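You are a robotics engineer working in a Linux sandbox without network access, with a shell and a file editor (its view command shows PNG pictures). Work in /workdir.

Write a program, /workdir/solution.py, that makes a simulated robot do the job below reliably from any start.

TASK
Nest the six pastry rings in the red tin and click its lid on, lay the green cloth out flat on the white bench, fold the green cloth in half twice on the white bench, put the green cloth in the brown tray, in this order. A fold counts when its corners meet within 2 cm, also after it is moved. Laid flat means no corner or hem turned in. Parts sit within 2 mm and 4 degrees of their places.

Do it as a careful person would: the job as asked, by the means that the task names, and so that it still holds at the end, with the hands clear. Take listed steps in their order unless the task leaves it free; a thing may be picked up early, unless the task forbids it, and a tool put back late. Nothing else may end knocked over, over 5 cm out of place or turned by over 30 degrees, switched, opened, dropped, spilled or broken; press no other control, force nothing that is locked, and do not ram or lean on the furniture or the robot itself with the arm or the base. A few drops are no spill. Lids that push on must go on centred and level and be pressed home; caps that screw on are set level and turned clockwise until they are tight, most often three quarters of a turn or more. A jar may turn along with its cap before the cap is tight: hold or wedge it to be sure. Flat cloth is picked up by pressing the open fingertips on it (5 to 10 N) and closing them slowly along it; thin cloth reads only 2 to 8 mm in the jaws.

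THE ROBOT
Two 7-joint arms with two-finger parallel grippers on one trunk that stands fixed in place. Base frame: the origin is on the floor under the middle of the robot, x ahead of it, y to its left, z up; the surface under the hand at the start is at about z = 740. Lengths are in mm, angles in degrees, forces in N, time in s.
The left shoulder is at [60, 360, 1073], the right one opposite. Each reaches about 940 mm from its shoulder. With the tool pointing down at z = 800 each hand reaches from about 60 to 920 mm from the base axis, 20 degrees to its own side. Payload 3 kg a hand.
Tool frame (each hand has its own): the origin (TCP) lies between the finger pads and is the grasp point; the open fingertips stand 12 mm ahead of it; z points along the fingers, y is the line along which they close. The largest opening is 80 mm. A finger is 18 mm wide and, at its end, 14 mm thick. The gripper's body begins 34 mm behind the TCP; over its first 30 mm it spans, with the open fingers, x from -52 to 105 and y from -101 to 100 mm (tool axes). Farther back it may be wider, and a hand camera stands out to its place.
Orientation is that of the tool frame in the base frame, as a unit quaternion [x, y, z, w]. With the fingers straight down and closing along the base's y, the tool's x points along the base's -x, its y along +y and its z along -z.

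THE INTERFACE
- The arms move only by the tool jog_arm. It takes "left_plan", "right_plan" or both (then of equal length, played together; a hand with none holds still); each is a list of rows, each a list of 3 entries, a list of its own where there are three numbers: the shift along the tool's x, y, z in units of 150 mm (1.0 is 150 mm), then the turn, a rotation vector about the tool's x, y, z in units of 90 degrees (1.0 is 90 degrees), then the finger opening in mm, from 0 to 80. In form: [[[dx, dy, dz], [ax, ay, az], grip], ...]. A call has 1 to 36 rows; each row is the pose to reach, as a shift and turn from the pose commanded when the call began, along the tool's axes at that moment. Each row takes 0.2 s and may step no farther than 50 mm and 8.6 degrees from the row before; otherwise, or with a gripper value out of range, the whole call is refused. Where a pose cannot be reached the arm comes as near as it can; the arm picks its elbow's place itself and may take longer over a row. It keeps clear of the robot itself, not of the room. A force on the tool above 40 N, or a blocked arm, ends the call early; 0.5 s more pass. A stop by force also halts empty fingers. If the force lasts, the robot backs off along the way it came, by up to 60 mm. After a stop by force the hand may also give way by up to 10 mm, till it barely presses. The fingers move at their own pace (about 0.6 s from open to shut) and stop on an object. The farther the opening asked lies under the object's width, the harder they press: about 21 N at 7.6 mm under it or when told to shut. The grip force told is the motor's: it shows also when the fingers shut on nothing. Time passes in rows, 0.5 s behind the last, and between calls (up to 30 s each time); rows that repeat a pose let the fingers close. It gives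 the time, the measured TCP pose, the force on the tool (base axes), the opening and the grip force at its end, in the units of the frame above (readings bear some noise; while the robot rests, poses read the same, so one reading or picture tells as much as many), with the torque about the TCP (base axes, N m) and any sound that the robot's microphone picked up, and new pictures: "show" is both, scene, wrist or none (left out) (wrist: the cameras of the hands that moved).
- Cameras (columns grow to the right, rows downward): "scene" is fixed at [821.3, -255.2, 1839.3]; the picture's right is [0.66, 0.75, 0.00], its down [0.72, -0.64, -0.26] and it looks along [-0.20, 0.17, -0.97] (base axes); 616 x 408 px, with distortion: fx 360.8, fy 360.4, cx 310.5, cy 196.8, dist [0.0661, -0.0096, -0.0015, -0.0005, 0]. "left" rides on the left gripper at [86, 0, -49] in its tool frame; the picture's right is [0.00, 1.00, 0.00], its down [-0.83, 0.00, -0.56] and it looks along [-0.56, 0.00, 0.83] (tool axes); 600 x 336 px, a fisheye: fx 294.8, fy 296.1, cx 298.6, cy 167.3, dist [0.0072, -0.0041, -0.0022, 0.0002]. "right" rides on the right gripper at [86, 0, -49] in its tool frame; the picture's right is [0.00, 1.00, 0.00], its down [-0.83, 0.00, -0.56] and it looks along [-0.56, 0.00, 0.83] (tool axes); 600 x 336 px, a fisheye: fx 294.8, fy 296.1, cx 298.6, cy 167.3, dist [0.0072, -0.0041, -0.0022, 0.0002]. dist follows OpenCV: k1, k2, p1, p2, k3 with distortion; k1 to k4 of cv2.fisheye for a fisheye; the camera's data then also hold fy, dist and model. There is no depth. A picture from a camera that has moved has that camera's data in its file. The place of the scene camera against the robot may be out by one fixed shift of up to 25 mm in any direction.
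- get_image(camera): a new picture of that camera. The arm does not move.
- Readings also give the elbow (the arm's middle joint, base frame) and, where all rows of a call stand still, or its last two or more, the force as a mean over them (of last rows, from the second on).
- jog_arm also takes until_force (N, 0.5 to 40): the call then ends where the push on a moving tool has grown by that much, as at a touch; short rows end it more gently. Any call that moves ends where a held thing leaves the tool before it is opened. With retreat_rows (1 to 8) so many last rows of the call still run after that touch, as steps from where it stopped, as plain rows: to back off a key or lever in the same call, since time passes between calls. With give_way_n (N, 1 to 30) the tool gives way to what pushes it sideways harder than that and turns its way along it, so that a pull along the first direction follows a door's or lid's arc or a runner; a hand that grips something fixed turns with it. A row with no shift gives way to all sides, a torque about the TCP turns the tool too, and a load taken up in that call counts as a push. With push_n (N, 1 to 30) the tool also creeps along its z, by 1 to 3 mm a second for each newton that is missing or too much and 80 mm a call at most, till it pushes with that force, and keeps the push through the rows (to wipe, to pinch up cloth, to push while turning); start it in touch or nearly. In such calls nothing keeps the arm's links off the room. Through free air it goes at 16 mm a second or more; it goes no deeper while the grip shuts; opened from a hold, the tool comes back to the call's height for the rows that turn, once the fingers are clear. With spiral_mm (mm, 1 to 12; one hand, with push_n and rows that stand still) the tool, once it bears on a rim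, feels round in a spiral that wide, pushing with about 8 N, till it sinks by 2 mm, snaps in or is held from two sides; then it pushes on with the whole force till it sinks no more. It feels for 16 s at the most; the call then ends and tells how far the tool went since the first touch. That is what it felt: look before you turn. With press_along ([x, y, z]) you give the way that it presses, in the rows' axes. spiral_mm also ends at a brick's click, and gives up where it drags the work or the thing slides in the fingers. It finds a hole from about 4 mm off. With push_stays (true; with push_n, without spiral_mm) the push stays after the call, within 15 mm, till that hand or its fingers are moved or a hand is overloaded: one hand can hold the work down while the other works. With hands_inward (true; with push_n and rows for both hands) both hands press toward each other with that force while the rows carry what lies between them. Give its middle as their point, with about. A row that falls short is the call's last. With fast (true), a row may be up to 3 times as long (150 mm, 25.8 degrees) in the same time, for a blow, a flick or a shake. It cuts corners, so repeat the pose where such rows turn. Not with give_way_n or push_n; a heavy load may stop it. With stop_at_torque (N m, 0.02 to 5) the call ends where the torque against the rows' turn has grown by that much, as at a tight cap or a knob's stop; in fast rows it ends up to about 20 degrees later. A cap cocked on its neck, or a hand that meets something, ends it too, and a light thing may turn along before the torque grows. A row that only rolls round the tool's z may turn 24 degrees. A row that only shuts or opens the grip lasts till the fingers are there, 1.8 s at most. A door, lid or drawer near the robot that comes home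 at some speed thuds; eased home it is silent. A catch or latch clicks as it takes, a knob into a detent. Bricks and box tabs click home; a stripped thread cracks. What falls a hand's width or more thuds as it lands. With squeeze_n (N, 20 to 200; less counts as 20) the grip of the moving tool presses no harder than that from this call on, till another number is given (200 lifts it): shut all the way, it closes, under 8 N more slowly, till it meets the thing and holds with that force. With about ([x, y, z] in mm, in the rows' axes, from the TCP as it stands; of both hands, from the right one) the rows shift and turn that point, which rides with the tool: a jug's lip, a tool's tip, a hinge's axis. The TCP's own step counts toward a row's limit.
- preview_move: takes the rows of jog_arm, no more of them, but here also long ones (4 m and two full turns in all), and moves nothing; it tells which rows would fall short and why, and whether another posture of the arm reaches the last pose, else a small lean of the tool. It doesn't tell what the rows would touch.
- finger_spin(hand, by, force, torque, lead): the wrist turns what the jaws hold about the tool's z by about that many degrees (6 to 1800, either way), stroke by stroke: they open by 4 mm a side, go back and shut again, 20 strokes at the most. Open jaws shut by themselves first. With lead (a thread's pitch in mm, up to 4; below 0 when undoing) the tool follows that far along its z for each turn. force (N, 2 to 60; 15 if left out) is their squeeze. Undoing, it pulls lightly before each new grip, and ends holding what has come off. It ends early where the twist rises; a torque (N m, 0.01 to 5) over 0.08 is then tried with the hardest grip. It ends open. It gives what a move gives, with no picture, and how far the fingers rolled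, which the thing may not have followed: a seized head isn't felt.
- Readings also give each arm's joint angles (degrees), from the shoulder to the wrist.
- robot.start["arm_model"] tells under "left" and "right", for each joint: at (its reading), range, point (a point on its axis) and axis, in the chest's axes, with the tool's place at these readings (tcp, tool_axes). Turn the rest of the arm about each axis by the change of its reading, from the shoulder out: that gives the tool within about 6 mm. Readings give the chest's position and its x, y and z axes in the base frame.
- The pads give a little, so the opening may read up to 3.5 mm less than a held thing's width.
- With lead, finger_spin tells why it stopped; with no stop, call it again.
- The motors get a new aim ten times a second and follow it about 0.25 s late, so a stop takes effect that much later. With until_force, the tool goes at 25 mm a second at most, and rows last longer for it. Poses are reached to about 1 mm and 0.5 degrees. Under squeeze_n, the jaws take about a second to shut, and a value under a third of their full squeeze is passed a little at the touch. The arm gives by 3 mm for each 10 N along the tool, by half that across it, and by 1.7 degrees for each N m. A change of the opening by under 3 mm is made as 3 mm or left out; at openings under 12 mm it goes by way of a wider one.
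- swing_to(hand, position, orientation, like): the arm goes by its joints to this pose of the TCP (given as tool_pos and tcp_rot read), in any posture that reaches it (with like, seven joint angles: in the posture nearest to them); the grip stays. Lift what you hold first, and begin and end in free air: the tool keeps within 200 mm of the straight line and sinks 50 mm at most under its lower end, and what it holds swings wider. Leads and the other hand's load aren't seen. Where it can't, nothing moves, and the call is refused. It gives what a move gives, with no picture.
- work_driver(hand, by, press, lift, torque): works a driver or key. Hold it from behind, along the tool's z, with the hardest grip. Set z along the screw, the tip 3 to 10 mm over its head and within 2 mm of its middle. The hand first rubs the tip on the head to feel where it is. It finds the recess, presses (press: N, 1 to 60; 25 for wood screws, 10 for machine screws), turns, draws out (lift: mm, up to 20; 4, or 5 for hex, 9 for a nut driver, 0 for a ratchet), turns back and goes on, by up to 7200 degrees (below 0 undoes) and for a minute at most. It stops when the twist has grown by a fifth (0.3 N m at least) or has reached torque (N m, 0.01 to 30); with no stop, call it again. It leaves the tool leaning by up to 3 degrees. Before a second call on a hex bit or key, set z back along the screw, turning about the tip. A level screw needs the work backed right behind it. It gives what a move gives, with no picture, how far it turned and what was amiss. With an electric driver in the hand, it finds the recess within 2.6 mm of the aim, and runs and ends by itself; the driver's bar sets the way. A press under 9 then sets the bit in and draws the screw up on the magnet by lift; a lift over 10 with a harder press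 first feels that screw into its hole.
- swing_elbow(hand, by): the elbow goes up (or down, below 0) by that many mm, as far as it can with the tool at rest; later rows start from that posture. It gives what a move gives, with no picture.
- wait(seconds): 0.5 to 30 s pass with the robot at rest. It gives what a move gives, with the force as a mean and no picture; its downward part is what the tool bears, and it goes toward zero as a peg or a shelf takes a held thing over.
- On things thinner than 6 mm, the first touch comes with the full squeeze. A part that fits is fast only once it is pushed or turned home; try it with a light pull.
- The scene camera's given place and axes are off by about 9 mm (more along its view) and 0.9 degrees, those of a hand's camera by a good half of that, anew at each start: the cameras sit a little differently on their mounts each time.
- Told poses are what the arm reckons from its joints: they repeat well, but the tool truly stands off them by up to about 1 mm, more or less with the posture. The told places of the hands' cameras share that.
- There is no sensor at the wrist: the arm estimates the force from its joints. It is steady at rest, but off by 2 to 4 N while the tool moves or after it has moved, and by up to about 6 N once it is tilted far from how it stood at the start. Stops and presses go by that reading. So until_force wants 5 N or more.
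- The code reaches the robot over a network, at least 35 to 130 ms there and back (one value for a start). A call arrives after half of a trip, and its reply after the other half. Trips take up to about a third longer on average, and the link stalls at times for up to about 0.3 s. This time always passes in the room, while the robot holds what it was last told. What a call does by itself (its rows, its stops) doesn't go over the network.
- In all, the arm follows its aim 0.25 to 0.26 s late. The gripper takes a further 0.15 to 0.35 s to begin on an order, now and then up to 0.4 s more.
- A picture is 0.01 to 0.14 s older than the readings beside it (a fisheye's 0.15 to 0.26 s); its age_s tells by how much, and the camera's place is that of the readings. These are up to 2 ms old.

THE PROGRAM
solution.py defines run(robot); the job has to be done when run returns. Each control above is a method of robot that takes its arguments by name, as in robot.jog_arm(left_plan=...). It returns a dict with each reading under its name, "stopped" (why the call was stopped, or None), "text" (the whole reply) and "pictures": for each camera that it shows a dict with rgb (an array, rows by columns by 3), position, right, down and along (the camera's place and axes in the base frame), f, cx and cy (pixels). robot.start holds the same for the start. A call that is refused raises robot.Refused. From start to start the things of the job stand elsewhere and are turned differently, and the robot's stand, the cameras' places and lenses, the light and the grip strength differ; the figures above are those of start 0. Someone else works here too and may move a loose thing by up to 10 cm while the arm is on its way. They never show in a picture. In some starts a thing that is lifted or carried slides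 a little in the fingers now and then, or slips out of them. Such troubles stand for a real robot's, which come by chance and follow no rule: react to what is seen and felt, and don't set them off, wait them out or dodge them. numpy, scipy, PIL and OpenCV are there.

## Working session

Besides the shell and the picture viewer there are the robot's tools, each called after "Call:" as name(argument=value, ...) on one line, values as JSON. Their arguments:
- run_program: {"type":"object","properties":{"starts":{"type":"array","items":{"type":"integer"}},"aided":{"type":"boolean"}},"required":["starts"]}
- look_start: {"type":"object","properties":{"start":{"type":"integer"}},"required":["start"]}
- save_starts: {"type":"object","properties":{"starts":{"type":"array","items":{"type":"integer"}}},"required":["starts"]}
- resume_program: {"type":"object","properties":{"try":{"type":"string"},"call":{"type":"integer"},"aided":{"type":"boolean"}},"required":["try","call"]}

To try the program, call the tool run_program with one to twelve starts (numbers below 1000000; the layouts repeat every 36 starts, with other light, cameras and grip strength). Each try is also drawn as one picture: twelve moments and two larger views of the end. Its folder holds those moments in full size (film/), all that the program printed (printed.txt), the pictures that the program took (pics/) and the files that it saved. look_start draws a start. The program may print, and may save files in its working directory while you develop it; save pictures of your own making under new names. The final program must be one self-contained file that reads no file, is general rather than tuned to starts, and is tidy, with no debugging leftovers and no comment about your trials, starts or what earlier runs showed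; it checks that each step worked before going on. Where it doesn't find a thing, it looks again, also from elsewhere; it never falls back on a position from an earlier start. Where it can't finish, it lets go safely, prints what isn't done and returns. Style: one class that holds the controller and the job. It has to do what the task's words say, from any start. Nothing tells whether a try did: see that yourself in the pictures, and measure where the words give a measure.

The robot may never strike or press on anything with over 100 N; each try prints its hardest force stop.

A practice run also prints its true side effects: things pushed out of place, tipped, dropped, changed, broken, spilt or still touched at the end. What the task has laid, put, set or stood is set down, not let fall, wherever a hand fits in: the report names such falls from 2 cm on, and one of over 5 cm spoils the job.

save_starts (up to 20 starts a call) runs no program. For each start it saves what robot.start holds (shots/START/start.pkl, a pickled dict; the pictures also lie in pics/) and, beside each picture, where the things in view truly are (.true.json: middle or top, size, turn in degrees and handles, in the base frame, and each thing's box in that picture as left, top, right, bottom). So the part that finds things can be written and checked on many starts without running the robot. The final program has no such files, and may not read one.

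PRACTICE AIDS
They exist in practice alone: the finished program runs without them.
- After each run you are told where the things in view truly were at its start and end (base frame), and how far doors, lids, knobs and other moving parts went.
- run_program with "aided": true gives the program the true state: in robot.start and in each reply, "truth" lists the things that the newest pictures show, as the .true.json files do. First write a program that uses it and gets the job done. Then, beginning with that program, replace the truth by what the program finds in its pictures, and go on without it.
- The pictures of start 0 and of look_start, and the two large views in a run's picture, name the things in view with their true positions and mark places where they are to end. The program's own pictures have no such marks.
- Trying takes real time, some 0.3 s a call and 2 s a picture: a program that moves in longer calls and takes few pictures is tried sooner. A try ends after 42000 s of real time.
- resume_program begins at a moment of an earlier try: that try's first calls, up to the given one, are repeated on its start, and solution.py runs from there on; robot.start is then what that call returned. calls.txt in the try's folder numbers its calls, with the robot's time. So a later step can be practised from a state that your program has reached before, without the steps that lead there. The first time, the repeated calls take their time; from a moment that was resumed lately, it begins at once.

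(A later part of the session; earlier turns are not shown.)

```bash
cd /workdir && ls && wc -l src/* dev/*.py
```

```text
__pycache__
build.sh
dev
dump.py
mont.py
mv.py
mz.py
pics
pk.py
runs
shots
solution.py
src
start0
view
   440 src/10_head.py
   218 src/20_cloth_vision.py
   167 src/30_control.py
   429 src/40_rings.py
    88 src/50_room.py
   324 src/60_cloth.py
    65 src/70_fold.py
    61 dev/base.py
    17 dev/bite.py
    22 dev/c1.py
    24 dev/c2.py
    61 dev/c3.py
    13 dev/c4.py
    19 dev/c5.py
    71 dev/cd.py
    14 dev/cl.py
    45 dev/dev.py
    23 dev/e1.py
    28 dev/e2.py
    13 dev/e3.py
    10 dev/e4.py
    29 dev/kin.py
    16 dev/off.py
    15 dev/p1.py
     2 dev/r4.py
    12 dev/t1.py
    25 dev/t10.py
    15 dev/t11.py
    26 dev/t12.py
    29 dev/t2.py
    39 dev/t3.py
    22 dev/t4.py
    16 dev/t5.py
    25 dev/t6.py
    20 dev/t7.py
    11 dev/t8.py
    23 dev/t9.py
  2477 total
```

```bash
cd /workdir && cat src/10_head.py src/20_cloth_vision.py
```

```text
"""Nest the pastry rings, close the tin, then spread, fold and stow the cloth.

Lengths are in mm and angles in degrees, in the robot's base frame.  A pose is
[x, y, z, yaw, tilt, roll]: all angles zero is the tool pointing down with its
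camera on the robot's side, and a positive tilt raises the camera's side.
"""
from collections import namedtuple
from itertools import permutations
from types import SimpleNamespace

import cv2
import numpy as np
from scipy.ndimage import gaussian_filter1d, minimum_filter1d
from scipy.optimize import least_squares
from scipy.spatial.transform import Rotation

LEFT, RIGHT = "left", "right"
HANDS = (LEFT, RIGHT)
SIDE = {LEFT: 1, RIGHT: -1}
OTHER = {LEFT: RIGHT, RIGHT: LEFT}
DOWN = np.diag([-1.0, 1.0, -1.0])
UP = np.array([0.0, 0.0, 1.0])

BENCH_Z = 740.0
TIP = 12.0                  # fingertips ahead of the TCP
CAMERA = np.array([86.0, 0.0, -49.0])       # a hand's camera, in its tool frame
TILTS = (0, 10, 19, 27)     # a leaning hand reaches farther
TIN_FLOOR = 3.0
LID_SEAT = 10.0             # the closed lid's lower edge above the bench
KNOB_TOP = 49.0
KNOB = 22.0
SAFE_Z = 880.0              # a hand at this height clears all that lies on the bench

LENGTH, BREADTH = 500.0, 350.0      # of the cloth
DIAGONAL = float(np.hypot(LENGTH, BREADTH))
PRESS_Z = BENCH_Z + TIP     # the TCP when the fingertips touch the bench
PINCH_OPENING = 46.0
CORNER_DEPTH = 34.0         # how far from its tip a corner is pinched
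HEM_DEPTH = 16.0            # how far from the hem an edge is pinched
MARGIN = 12.0               # how far the lower layer stands out after the first fold
FINGER = 18.0               # a finger's width
LEAST_GAP = 1.3             # between fingers that hold cloth
TRAY = (320.0, 250.0)
TRAY_FLOOR_Z, TRAY_RIM_Z = BENCH_Z + 4, BENCH_Z + 30

CELL = 2.0                  # maps of the bench: rows along x, columns along y
MAP_ORIGIN = np.array([150.0, -760.0])
MAP_SHAPE = (460, 720)

# Hue range and least saturation of each colour, after white balance.
COLOURS = {
    "teal": (168, 205, 0.25), "pink": (322, 352, 0.22), "orange": (11, 29, 0.42),
    "yellow": (33, 58, 0.30), "green": (95, 134, 0.20), "purple": (245, 290, 0.20),
    "red": (350, 370, 0.36), "brown": (0, 34, 0.19), "cloth": (115, 166, 0.17),
}
# Colour, radius and height of the round things; for the tin, of its red band.
ROUND = {
    "teal": ("teal", 11.4, 30.0), "pink": ("pink", 14.8, 30.0),
    "orange": ("orange", 18.3, 30.0), "yellow": ("yellow", 21.8, 30.0),
    "green": ("green", 25.3, 30.0), "purple": ("purple", 28.8, 30.0),
    "lid": ("red", 36.4, 28.4), "tin": ("red", 36.1, 10.3),
}
RINGS = ("teal", "pink", "orange", "yellow", "green", "purple")

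# Both hands at once: their middle, the heading of the line from the right hand to the left,
# their distance, how far each is turned toward the other, how far each leans toward its camera,
# and how far both lean about the line.
Pair = namedtuple("Pair", "x y z line span toe splay pitch", defaults=(90.0, 0.0, 0.0))


class Failed(Exception):
    """A step of the job could not be done."""


# ---------------------------------------------------------------- geometry

def unit(v):
    v = np.asarray(v, float)
    return v / np.maximum(np.linalg.norm(v, axis=-1, keepdims=True), 1e-9)


def heading(v):
    return float(np.degrees(np.arctan2(v[1], v[0])))


def direction(angle):
    return np.array([np.cos(np.radians(angle)), np.sin(np.radians(angle))])


def across(v):
    """The plane vector v turned a quarter turn to the left."""
    return np.array([-v[1], v[0]])


def wrap(angle, period=360.0):
    return (angle + period / 2) % period - period / 2


def pose_at(xy, z, yaw=0.0, tilt=0.0, roll=0.0):
    return np.array([xy[0], xy[1], z, yaw, tilt, roll], float)


def raised(pose, z):
    return np.r_[pose[:2], z, pose[3:]]


def shifted(pose, by):
    return pose + np.r_[by, np.zeros(6 - len(by))]


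def tool_axes(pose):
    """The tool's axes in the base frame, as columns."""
    (sa, sb, sc), (ca, cb, cc) = np.sin(np.radians(pose[3:])), np.cos(np.radians(pose[3:]))
    return np.array([[ca * cb, ca * sb * sc - sa * cc, ca * sb * cc + sa * sc],
                     [sa * cb, sa * sb * sc + ca * cc, sa * sb * cc - ca * sc],
                     [-sb, cb * sc, cb * cc]]) @ DOWN


def turned(pose, pivot, angle):
    """A pose leaned by an angle about a level axis through its TCP."""
    turn = Rotation.from_rotvec(np.r_[pivot, 0.0] * angle, degrees=True).as_matrix()
    yaw, tilt, roll = Rotation.from_matrix(turn @ tool_axes(pose) @ DOWN).as_euler("ZYX", degrees=True)
    return np.r_[pose[:3], pose[3] + wrap(yaw - pose[3]), tilt, roll]


def underside(pose):
    """The height of the lowest corner of the gripper's body."""
    body = np.array([[x, y, -34.0] for x in (-52, 105) for y in (-100, 100)])
    return pose[2] + (body @ tool_axes(pose)[2]).min()


# ---------------------------------------------------------------- pictures

def lens_angle(shot, theta):
    k, t2 = shot.dist, theta * theta
    return theta * (1 + t2 * (k[0] + t2 * (k[1] + t2 * (k[2] + t2 * k[3]))))


def project(shot, points):
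    """Pixels at which a hand camera sees points."""
    local = (np.asarray(points, float) - shot.eye) @ shot.axes.T
    radial = np.maximum(np.hypot(local[..., 0], local[..., 1]), 1e-9)
    scale = lens_angle(shot, np.minimum(np.arctan2(radial, local[..., 2]), 1.6)) / radial
    return local[..., :2] * scale[..., None] * shot.focal + shot.centre


def unproject(shot, pixels, z):
    """Where the rays through pixels meet the level z."""
    plane = (np.asarray(pixels, float) - shot.centre) / shot.focal
    seen = np.maximum(np.linalg.norm(plane, axis=-1), 1e-9)
    theta = seen
    for _ in range(4):
        theta = theta + seen - lens_angle(shot, theta)
    rays = np.concatenate([plane * (np.sin(theta) / seen)[..., None],
                           np.cos(theta)[..., None]], axis=-1) @ shot.axes
    return shot.eye + rays * ((z - shot.eye[2]) / np.minimum(rays[..., 2:], -1e-3))


def sample(image, pixels, outside=0.0):
    """An image's values at pixels, interpolated."""
    flat = np.asarray(pixels, np.float32).reshape(-1, 2)
    rows = np.resize(flat, (-(-len(flat) // 512), 512, 2))
    values = cv2.remap(image, rows, None, cv2.INTER_LINEAR,
                       borderMode=cv2.BORDER_CONSTANT, borderValue=outside)
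    return values.ravel()[:len(flat)].reshape(np.shape(pixels)[:-1])


def correct_mount(shot, offset):
    """Applies a calibration: the mount's shift and turn, and how far blur moves an edge."""
    shot.eye = shot.told_eye + offset[:3] @ shot.told_axes
    shot.axes = Rotation.from_rotvec(offset[3:6], degrees=True).as_matrix() @ shot.told_axes
    shot.fringe = offset[6]


def bench_tint(rgb):
    """The colour cast of a picture that shows mostly bench."""
    pixels = rgb[20:240:4, 60:-60:4].reshape(-1, 3).astype(np.float32) + 1
    pixels = pixels[pixels.mean(axis=1) > np.percentile(pixels.mean(axis=1), 55)]
    return np.median(pixels / pixels.mean(axis=1, keepdims=True), axis=0)


def make_shot(picture, hand, pose, gap, tint, offset):
    """A hand camera's picture, white-balanced, with its geometry and blind spots."""
    rgb = cv2.GaussianBlur(picture["rgb"].astype(np.float32), (0, 0), 0.7) / tint
    hsv = cv2.cvtColor((rgb / 255).astype(np.float32), cv2.COLOR_RGB2HSV)
    light = (picture["rgb"] / (255 * tint)).astype(np.float32) ** 2.2
    shot = SimpleNamespace(
        purity=cv2.GaussianBlur(np.ptp(light, axis=2), (0, 0), 0.7) * 400,
        hand=hand, pose=pose, hue=hsv[..., 0], saturation=hsv[..., 1],
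        chroma=np.ptp(rgb, axis=2).astype(np.float32), grey=rgb.mean(axis=2).astype(np.float32),
        told_eye=np.array(picture["position"], float),
        told_axes=np.array([picture["right"], picture["down"], picture["along"]], float),
        focal=np.array([picture["f"], picture["fy"]]), dist=picture["dist"],
        centre=np.array([picture["cx"], picture["cy"]]), masks={}, lookups={})
    correct_mount(shot, offset)
    blind = np.zeros(shot.hue.shape, np.uint8)
    for side in (-1, 1):
        finger = np.array([[x, side * (gap / 2 + y), z] for x in (-11, 11)
                           for y, z in ((0, 13), (15, 13), (0, -14), (20, -6), (42, -34))])
        hull = cv2.convexHull(project(shot, pose[:3] + finger @ tool_axes(pose).T).astype(np.int32))
        cv2.fillConvexPoly(blind, hull, 1)
    blind = cv2.dilate(blind, np.ones((3, 3), np.uint8), iterations=5 if offset.any() else 16)
    rows, columns = np.indices(blind.shape)
    blind[np.hypot(columns - shot.centre[0], rows - shot.centre[1]) > 305] = 1
    shot.visible = (1 - blind).astype(np.float32)
    return shot


def colour_mask(shot, colour):
    if colour not in shot.masks:
        low, high, saturation = COLOURS[colour]
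        mask = ((shot.hue - low) % 360 < high - low) & (shot.saturation > saturation)
        shot.masks[colour] = (mask & (shot.chroma > 5)).astype(np.float32)
    return shot.masks[colour]


def to_cells(xy):
    """Map pixels (column, row) of places on the bench."""
    return ((np.asarray(xy)[..., :2] - MAP_ORIGIN) / CELL)[..., ::-1]


def to_bench(cells):
    return np.asarray(cells, float)[..., ::-1] * CELL + MAP_ORIGIN


def map_of(shot, image, z=BENCH_Z + 2):
    """An image of a shot, laid out on the bench's map."""
    if z not in shot.lookups:
        xy = to_bench(np.indices(MAP_SHAPE)[::-1].transpose(1, 2, 0))
        shot.lookups[z] = project(shot, np.dstack([xy, np.full(MAP_SHAPE, z)])).astype(np.float32)
    return cv2.remap(image, shot.lookups[z], None, cv2.INTER_LINEAR)


def disc(size):
    return cv2.getStructuringElement(cv2.MORPH_ELLIPSE, (size, size))


# ---------------------------------------------------------------- round things

def label(name):
    return name + " ring" if name in RINGS else name


def width(name):
    """How wide a thing is where it is held."""
    return KNOB if name == "lid" else 2 * ROUND[name][1]


def hold_height(name):
    """The TCP above the foot of a held thing."""
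    return 47.0 if name == "lid" else 32.0


def close_views(grasp):
    """Poses above a grasp, to either side, from which the camera sees the thing's wall well."""
    axes = tool_axes(grasp)
    behind = np.linalg.norm((axes @ CAMERA)[:2])
    aside = np.sqrt(max(0.0, (84 + 1.2 * grasp[4]) ** 2 - behind ** 2))
    return [shifted(grasp, side * axes[:, 1] + 48 * UP) for side in {-aside, aside}]


def sight(shot, point):
    """The level direction in which a camera sees a point."""
    return unit((point - shot.eye) * [1, 1, 0])


def cross_bearings(shots, readings, point=None):
    """A vector, and the error along the line of sight that its readings in several shots share."""
    sights = [sight(shot, readings[0] if point is None else point) for shot in shots]
    terms = np.vstack([np.c_[np.eye(3), along] for along in sights])
    solution = np.linalg.lstsq(terms, np.ravel(readings), rcond=None)[0]
    return np.r_[solution[:2], readings[0][2]], solution[3]


def outline(shot, name, foot, axis=UP):
    """Points on a round thing's silhouette, from its foot, and their normals in the picture."""
    _, radius, height = ROUND[name]
    first = unit(np.cross(axis, [0.3, 1.0, 0.7]))
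    angles = np.linspace(0, 2 * np.pi, 64, endpoint=False)[:, None]
    radial = np.cos(angles) * first + np.sin(angles) * np.cross(axis, first)
    view = shot.eye - foot
    along = view @ axis
    facing = radial @ view > radius
    on_foot = facing if along > 0 else ~facing
    on_top = ~facing if along > height else facing
    if 0 < along <= height:
        on_foot = on_top = facing
    if name == "tin":
        on_top = np.zeros_like(facing)
    nested = name in RINGS and abs(foot[2] - BENCH_Z - TIN_FLOOR) < 1e-6
    if nested:                              # the tin hides the lower part of the wall
        on_foot = np.zeros_like(facing)
    points = [radial[on_foot] * radius, radial[on_top] * radius + axis * height]
    tangents = [np.cross(axis, radial[on_foot]), np.cross(axis, radial[on_top])]
    level = view - along * axis
    if np.linalg.norm(level) > radius + 1:
        cosine = radius / np.linalg.norm(level)
        steps = np.arange(17.5 if nested else 2.5, height - 1, 3.0)[:, None]
        for side in (-1, 1):
            edge = cosine * unit(level) + side * np.sqrt(1 - cosine ** 2) * np.cross(axis, unit(level))
            points.append(edge * radius + steps * axis)
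            tangents.append(np.tile(axis, (len(steps), 1)))
    points, tangents = np.vstack(points), np.vstack(tangents)
    pixels = project(shot, foot + points)
    normals = unit(project(shot, foot + points + 0.2 * tangents) - pixels)[:, ::-1] * [1, -1]
    outward = pixels - project(shot, foot + axis * height / 2)
    return points, normals * np.sign((normals * outward).sum(axis=1))[:, None]


def find_edges(shot, name, foot, axis=UP, reach=4.0):
    """Pairs a thing's silhouette with the edges of its colour in the picture."""
    points, normals = outline(shot, name, foot, axis)
    if len(points) < 8:
        return SimpleNamespace(points=points[:0], normals=normals[:0], pixels=normals[:0], seen=0)
    pixels = project(shot, foot + points)
    steps = np.arange(-reach - 3, reach + 3.1, 0.5)
    lines = pixels[:, None] + steps[:, None] * normals[:, None]
    seen = sample(shot.visible, lines[:, [len(steps) // 2 - 6, len(steps) // 2 + 6]]).min(axis=1) > 0.9
    total = np.cumsum(sample(colour_mask(shot, ROUND[name][0]), lines), axis=1)
    drop = (2 * total[:, 4:-4] - total[:, :-8] - total[:, 8:]) / 4
    best = np.argmax(drop - 0.02 * np.abs(steps[4:-4]), axis=1)
    rows = np.arange(len(points))
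    chroma = sample(shot.purity, lines)
    window = np.clip(best[:, None] + np.arange(-1, 9), 0, len(steps) - 2)
    fall = np.maximum(chroma[rows[:, None], window] - chroma[rows[:, None], window + 1], 0) ** 2
    shift = ((steps[window] + 0.25) * fall).sum(axis=1) / np.maximum(fall.sum(axis=1), 1e-6)
    found = pixels + shift[:, None] * normals
    good = seen & (drop[rows, best] > 0.5) & (fall.sum(axis=1) > 0.02) & (sample(shot.visible, found) > 0.9)
    return SimpleNamespace(points=points[good], normals=normals[good], pixels=found[good],
                           seen=int(seen.sum()))


def edge_errors(shot, edges, foot, turn=None):
    points = edges.points if turn is None else edges.points @ turn.T
    return ((project(shot, foot + points) - edges.pixels) * edges.normals).sum(axis=1) + shot.fringe


def fit_round(shot, name, foot, shifts=np.eye(3)[:2], axis=UP, hinges=(), reaches=(6, 3, 2)):
    """Fits a round thing's silhouette; it may shift along `shifts` and turn about `hinges`."""
    foot, count = np.array(foot, float), len(shifts)
    hinges = np.reshape(hinges, (-1, 3))
    # The last unknown swells the silhouette: light and shade move a colour's edge a little.
    stiffness = np.r_[np.full(count + len(hinges), 0.03), 4.0 if count == 3 or name == "tin" else 0.8]

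    def turn(x):
< truncated lines 346-369 >
...= np.linspace(-1, 1, 21) * (radius + 15)
    grid = np.stack(np.meshgrid(span, span, [0.0]), axis=-1).reshape(-1, 3)
    fits = []
    for index in 1 + np.argsort(-stats[1:, cv2.CC_STAT_AREA])[:5]:
        guess = np.r_[unproject(shot, centres[index], z + height / 2)[:2], z]
        if stats[index, cv2.CC_STAT_AREA] < 30 or np.linalg.norm(guess - shot.eye) > 850:
            continue
        points, normals = outline(shot, name, guess)
        if len(points) < 8:
            continue
        pixels = project(shot, guess + grid[:, None] + points[::2])
        margin = max(1.2, 0.6 * (span[1] - span[0]) * shot.focal[0] / np.linalg.norm(guess - shot.eye))
        score = (sample(mask, pixels - margin * normals[::2])
                 * (1 - sample(mask, pixels + margin * normals[::2], 1.0))).sum(axis=1)
        fit = fit_round(shot, name, guess + grid[np.argmax(score)], reaches=(3 * margin + 2, 3, 2))
        if name == "tin" and sample(mask, project(shot, fit.foot + 20 * UP)) > 0.5:
            continue
        if fit.match > 0.45:
            fits.append(fit)
    return sorted(fits, key=lambda fit: -fit.match)


def detect_lying(shot, name):
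    """The best fit of a ring that lies on its side, or None."""
    colour, radius, height = ROUND[name]
    mask = (colour_mask(shot, colour) * shot.visible).astype(np.uint8)
    _, _, stats, centres = cv2.connectedComponentsWithStats(cv2.dilate(mask, np.ones((5, 5), np.uint8)))
    fits = []
    for index in 1 + np.argsort(-stats[1:, cv2.CC_STAT_AREA])[:2]:
        middle = unproject(shot, centres[index], BENCH_Z + radius)
        if stats[index, cv2.CC_STAT_AREA] > 80 and np.linalg.norm(middle - shot.eye) < 600:
            for angle in range(0, 180, 20):
                axis = np.r_[direction(angle), 0.0]
                fits.append(fit_round(shot, name, middle - axis * height / 2, axis=axis, hinges=[UP],
                                      reaches=(12, 6, 3, 2)))
    return max((fit for fit in fits if fit.match > 0.65), key=lambda fit: fit.match, default=None)


def hide_round(shot, name, foot, axis):
    """Marks what a round thing covers in a picture as not visible."""
    hull = cv2.convexHull(project(shot, foot + outline(shot, name, foot, axis)[0]).astype(np.int32))
    cv2.fillConvexPoly(shot.visible, hull, 0.0)
    cv2.polylines(shot.visible, [hull], True, 0.0, 5)


def adjust_mounts(shots, places, offsets):
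    """Refines the cameras' mounts and the things' places together, from many views."""
    names, hands = list(places), sorted({shot.hand for shot in shots})
    prior = np.tile([0.1] * 3 + [1.0] * 4, len(hands))
    x = np.r_[np.ravel([offsets[hand] for hand in hands]), np.ravel([places[n][:2] for n in names])]

    def unpack(x):
        mounts = dict(zip(hands, x[:len(prior)].reshape(-1, 7)))
        for shot in shots:
            correct_mount(shot, mounts[shot.hand])
        return mounts, {n: np.r_[xy, BENCH_Z] for n, xy in zip(names, x[len(prior):].reshape(-1, 2))}

    def errors(x):
        feet = unpack(x)[1]
        return np.concatenate([edge_errors(shot, edges, feet[name]) for shot, name, edges in pairs]
                              + [prior * x[:len(prior)], 0.01 * (x - first)])

    for slack in (25, 6):
        feet, pairs, first = unpack(x)[1], [], x.copy()
        for shot in shots:
            for name in names:
                fit = fit_round(shot, name, feet[name], reaches=(12, 4, 2))
                if fit.match > 0.6 and name != "tin" and np.linalg.norm(fit.foot - feet[name]) < slack:
                    pairs.append((shot, name, find_edges(shot, name, fit.foot, reach=2)))
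        result = least_squares(errors, x, loss="soft_l1", f_scale=0.5, max_nfev=30, x_scale="jac")
        x = result.x
    return unpack(x)


# ---------------------------------------------------------------- the cloth in pictures

def colour_map(shots, colour, z=BENCH_Z + 2):
    """The map cells that have a colour, and those that are seen at all."""
    seen = sum(map_of(shot, shot.visible, z) for shot in shots)
    coloured = sum(map_of(shot, colour_mask(shot, colour) * shot.visible, z) for shot in shots)
    mask = (coloured > np.maximum(0.5 * seen, 0.3)).astype(np.uint8)
    mask = cv2.morphologyEx(cv2.morphologyEx(mask, cv2.MORPH_OPEN, disc(3)), cv2.MORPH_CLOSE, disc(3))
    return mask, seen > 0.5


def border(mask):
    """The outline, anticlockwise in even steps, of a map's largest patch; None if that is small."""
    contours = cv2.findContours(mask, cv2.RETR_EXTERNAL, cv2.CHAIN_APPROX_NONE)[0]
    contour = max(contours, key=cv2.contourArea, default=None)
    if contour is None or cv2.contourArea(contour) * CELL ** 2 < 4000:
        return None
    points = to_bench(contour[:, 0])
    points = gaussian_filter1d(points, 1.2, axis=0, mode="wrap")
    if area(points) < 0:
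        points = points[::-1]
    closed = np.vstack([points, points[:1]])
    run = np.r_[0, np.cumsum(np.linalg.norm(np.diff(closed, axis=0), axis=1))]
    steps = np.arange(0, run[-1] - 1, CELL)
    points = np.c_[np.interp(steps, run, closed[:, 0]), np.interp(steps, run, closed[:, 1])]
    tangents = unit(np.roll(points, -2, axis=0) - np.roll(points, 2, axis=0))
    return points + 0.45 * CELL * tangents[:, ::-1] * [1, -1]


def cross(a, b):
    return a[..., 0] * b[..., 1] - a[..., 1] * b[..., 0]


def area(points):
    return cross(points, np.roll(points, -1, axis=0)).sum() / 2


def fit_line(points):
    """A point on the line through these points, and its direction from the first to the last."""
    middle = points.mean(axis=0)
    along = np.linalg.svd(points - middle)[2][0]
    return middle, along * np.sign((points[-1] - points[0]) @ along)


def meet(first, second):
    """Where two lines cross."""
    return first[0] + first[1] * cross(second[0] - first[0], second[1]) / cross(first[1], second[1])


def find_corners(points):
    """The jutting corners of an outline."""
    ahead, behind = (unit(np.roll(points, -step, axis=0) - points) for step in (14, -14))
    angles = np.degrees(np.arctan2(cross(ahead, behind), (ahead * behind).sum(axis=1))) % 360
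    corners = []
    for index in np.flatnonzero((angles < 135) & (angles == minimum_filter1d(angles, 29, mode="wrap"))):
        sides = [np.take(points, index + way * np.arange(3, 22), axis=0, mode="wrap") for way in (1, -1)]
        lines = [fit_line(side) for side in sides]
        angle = np.degrees(np.arccos(np.clip(lines[0][1] @ lines[1][1], -1, 1)))
        apex = meet(*lines) if 25 < angle < 150 else points[index]
        blunt = float(np.linalg.norm(apex - points[index]))
        rough = max(np.abs(cross(side - line[0], line[1])).max() for side, line in zip(sides, lines))
        corners.append(SimpleNamespace(
            tip=apex if blunt < 5 else points[index], angle=angle, blunt=blunt,
            inward=unit(ahead[index] + behind[index]), flaw=blunt + rough + abs(angle - 90) / 4))
    return corners


def nearest(points, places):
    """The points of an outline that are nearest to some places."""
    return points[np.linalg.norm(points - np.asarray(places)[..., None, :], axis=-1).argmin(axis=-1)]


def depth_in(points, xy):
    """How far a place lies inside an outline; below 0, outside."""
    return cv2.pointPolygonTest(points.astype(np.float32), (float(xy[0]), float(xy[1])), True)


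def fit_rectangle(points, snap=24.0):
    """The four straight sides that fit an outline; its corners go anticlockwise, a long side first.

    Where the outline has a sharp corner close by, that is taken.
    """
    box = cv2.boxPoints(cv2.minAreaRect(points.astype(np.float32))).astype(float)
    box = box if area(box) > 0 else box[::-1]
    box = np.roll(box, -int(np.linalg.norm(box[1] - box[0]) < np.linalg.norm(box[2] - box[1])), axis=0)
    lines = [fit_line(nearest(points, np.linspace(a, b, 40)[3:-3])) for a, b in zip(box, np.roll(box, -1, axis=0))]
    corners = box
    if all(cross(lines[i - 1][1], lines[i][1]) > 0.8 for i in range(4)):
        corners = np.array([meet(lines[i - 1], lines[i]) for i in range(4)])
    sharp = [corner for corner in find_corners(points) if abs(corner.angle - 90) < 20 and corner.blunt < 7]
    matches = [[corner.tip for corner in sharp if np.linalg.norm(corner.tip - xy) < snap] for xy in corners]
    corners = np.array([tips[0] if tips else xy for tips, xy in zip(matches, corners)])
    sides = np.roll(corners, -1, axis=0) - corners
    return SimpleNamespace(
        corners=corners, middle=corners.mean(axis=0), axis=wrap(heading(sides[0] - sides[2]), 180),
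        lengths=np.linalg.norm(sides[::2], axis=1), breadths=np.linalg.norm(sides[1::2], axis=1),
        rough=max(abs(depth_in(corners, xy)) for xy in points[::3]), sharp=all(matches),
        blunt=np.linalg.norm(nearest(points, corners) - corners, axis=1).max())


def measures(rectangle, length, breadth, under, over):
    """Whether an outline is a clean rectangle whose sides are this long, within a margin."""
    errors = np.r_[rectangle.lengths - length, rectangle.breadths - breadth]
    return -under < errors.min() and errors.max() < over and rectangle.rough < 14 and rectangle.blunt < 20


def lies_flat(points):
    """Whether an outline is that of the whole cloth, with no corner or hem turned in."""
    rectangle = fit_rectangle(points)
    return area(points) > 0.94 * LENGTH * BREADTH and measures(rectangle, LENGTH, BREADTH, 14, 20) and rectangle.sharp


def ahead(pair, distance, z):
    """A pair shifted forward, square to its line, and set at a height."""
    x, y = np.array(pair[:2]) + distance * direction(pair.line - 90)
    return pair._replace(x=x, y=y, z=z)


def middle_pair(points, line, depths):
    """The pair, along about this line, that pinches the middles of a rectangle's sides, each hand so deep."""
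    corners = fit_rectangle(points).corners
    corners = corners[np.argsort(corners @ direction(line))]
    middles = np.array([corners[2:].mean(axis=0), corners[:2].mean(axis=0)])
    along = unit(middles[0] - middles[1])
    insets = (nearest(points, middles) - middles) @ along + [-depths[0], depths[1]]
    return pair_between(*(middles + insets[:, None] * along), line)


def pair_between(left, right, line):
    """The pair with its fingertips on the bench at these places, along about this line."""
    return Pair(*(left + right) / 2, PRESS_Z, line + wrap(heading(left - right) - line), np.linalg.norm(left - right))


def hem_profile(shot, xy, inward):
    """Across the hem near a place: depths, the share of cloth at each, and the logarithm of its brightness."""
    depths = np.arange(-26.0, 44.0, 0.5)
    grid = xy + depths[:, None, None] * inward + np.arange(-30.0, 31.0, 2.0)[:, None] * across(inward)
    pixels = project(shot, np.dstack([grid, np.full(grid.shape[:2], BENCH_Z + 1)]))
    return (depths, sample(colour_mask(shot, "cloth"), pixels).mean(axis=1),
            np.log(sample(shot.grey, pixels) + 1).mean(axis=1))


def hem_near(shot, xy, inward):
    """Where the cloth begins, going inward through a place."""
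    depths, share, _ = hem_profile(shot, xy, inward)
    if share[0] > 0.2 or share[-1] < 0.8:
        raise Failed("the hem of the cloth is not where it was")
    return xy + (depths[0] + 0.5 * (1 - share).sum()) * inward


def long_edges(points):
    """Pairs of corners, the left one first, that may be the ends of one of the cloth's long edges."""
    edges = []
    for left, right in permutations(find_corners(points), 2):
        along = left.tip - right.tip
        if LENGTH - 60 < np.linalg.norm(along) < LENGTH + 20 and abs(heading(along) - 90) < 52:
            beyond = cross(points - right.tip, unit(along))
            way = -np.sign(beyond.mean())           # the side on which the cloth's body is not
            clean, other = sorted((left, right), key=lambda corner: corner.flaw)
            covered = [xy for xy in np.linspace(clean.tip, other.tip, 200) if depth_in(points, xy) > 12]
            edges.append(SimpleNamespace(
                corners={LEFT: left, RIGHT: right}, way=way, flaw=1.5 * clean.flaw + other.flaw,
                overhang=(way * beyond).max(), seam=covered[0] if covered else None,
                along=unit(other.tip - clean.tip), clean=clean))
    return edges


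def seam_contrast(shot, start, along):
    """How dark a line a picture shows on the cloth, from near a place on in about this direction."""
    steps, offsets = np.arange(0, 90, 2.0), np.arange(-22, 22.1, 1.0)
    contrasts = []
    for angle in np.arange(-12, 12.1, 1.5) + heading(along):
        xy = start + steps[:, None, None] * direction(angle) + offsets[:, None] * across(direction(angle))
        pixels = project(shot, np.dstack([xy, np.full(xy.shape[:2], BENCH_Z + 4)]))
        light = np.log(sample(shot.grey, pixels) + 1)
        cloth = sample(colour_mask(shot, "cloth") * shot.visible, pixels) > 0.9
        darkness = (light[:, :-8] + light[:, 8:]) / 2 - light[:, 4:-4]
        contrasts.append((darkness * cloth[:, :-8] * cloth[:, 8:]).mean(axis=0).max())
    return max(contrasts)


def has_moved(shot, points):
    """Whether a picture shows cloth well outside an earlier outline."""
    mask = colour_map([shot], "cloth")[0] & colour_map([shot], "cloth", BENCH_Z + 24)[0]
    around = np.zeros_like(mask)
    cv2.circle(around, tuple(int(v) for v in to_cells(shot.pose)), int(260 / CELL), 1, -1)
    cv2.fillPoly(around, [to_cells(points).astype(np.int32)], 0)
    return cv2.morphologyEx(mask & around, cv2.MORPH_OPEN, disc(7)).sum() * CELL ** 2 > 1200


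# ---------------------------------------------------------------- the bench and the tray in pictures

def bench_edge(shots, start, outward):
    """Where the bench ends, going from a place on it in a direction."""
    steps = np.arange(0, 560, CELL)
    xy = start + steps[:, None, None] * outward + np.arange(-150, 151, 10)[:, None] * across(outward)
    strength = np.zeros(len(steps) - 6)
    for shot in shots:
        pixels = project(shot, np.dstack([xy, np.full(xy.shape[:2], BENCH_Z)]))
        grey, chroma, seen = (sample(image, pixels) for image in (shot.grey, shot.chroma, shot.visible))
        change = (np.abs(grey[6:] - grey[:-6]) + np.abs(chroma[6:] - chroma[:-6])) / (grey[:-6] + 10)
        strength = np.maximum(strength, np.median(change * (seen[6:] * seen[:-6] > 0.9), axis=1))
    return start + steps[np.argmax(strength > min(0.7 * strength.max(), 0.3))] * outward


def detect_tray(shot):
    """The rectangle of the tray's rim, or None."""
    mask = colour_map([shot], "brown", TRAY_RIM_Z)[0]
    _, labels, stats, _ = cv2.connectedComponentsWithStats(cv2.morphologyEx(mask, cv2.MORPH_CLOSE, disc(7)))
    for index in 1 + np.argsort(-stats[1:, cv2.CC_STAT_AREA])[:4]:
        points = border((labels == index).astype(np.uint8))
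        if points is not None:
            rectangle = fit_rectangle(points, snap=0)
            if np.abs([rectangle.lengths - TRAY[0], rectangle.breadths - TRAY[1]]).max() < 22:
                return rectangle
    return None
```

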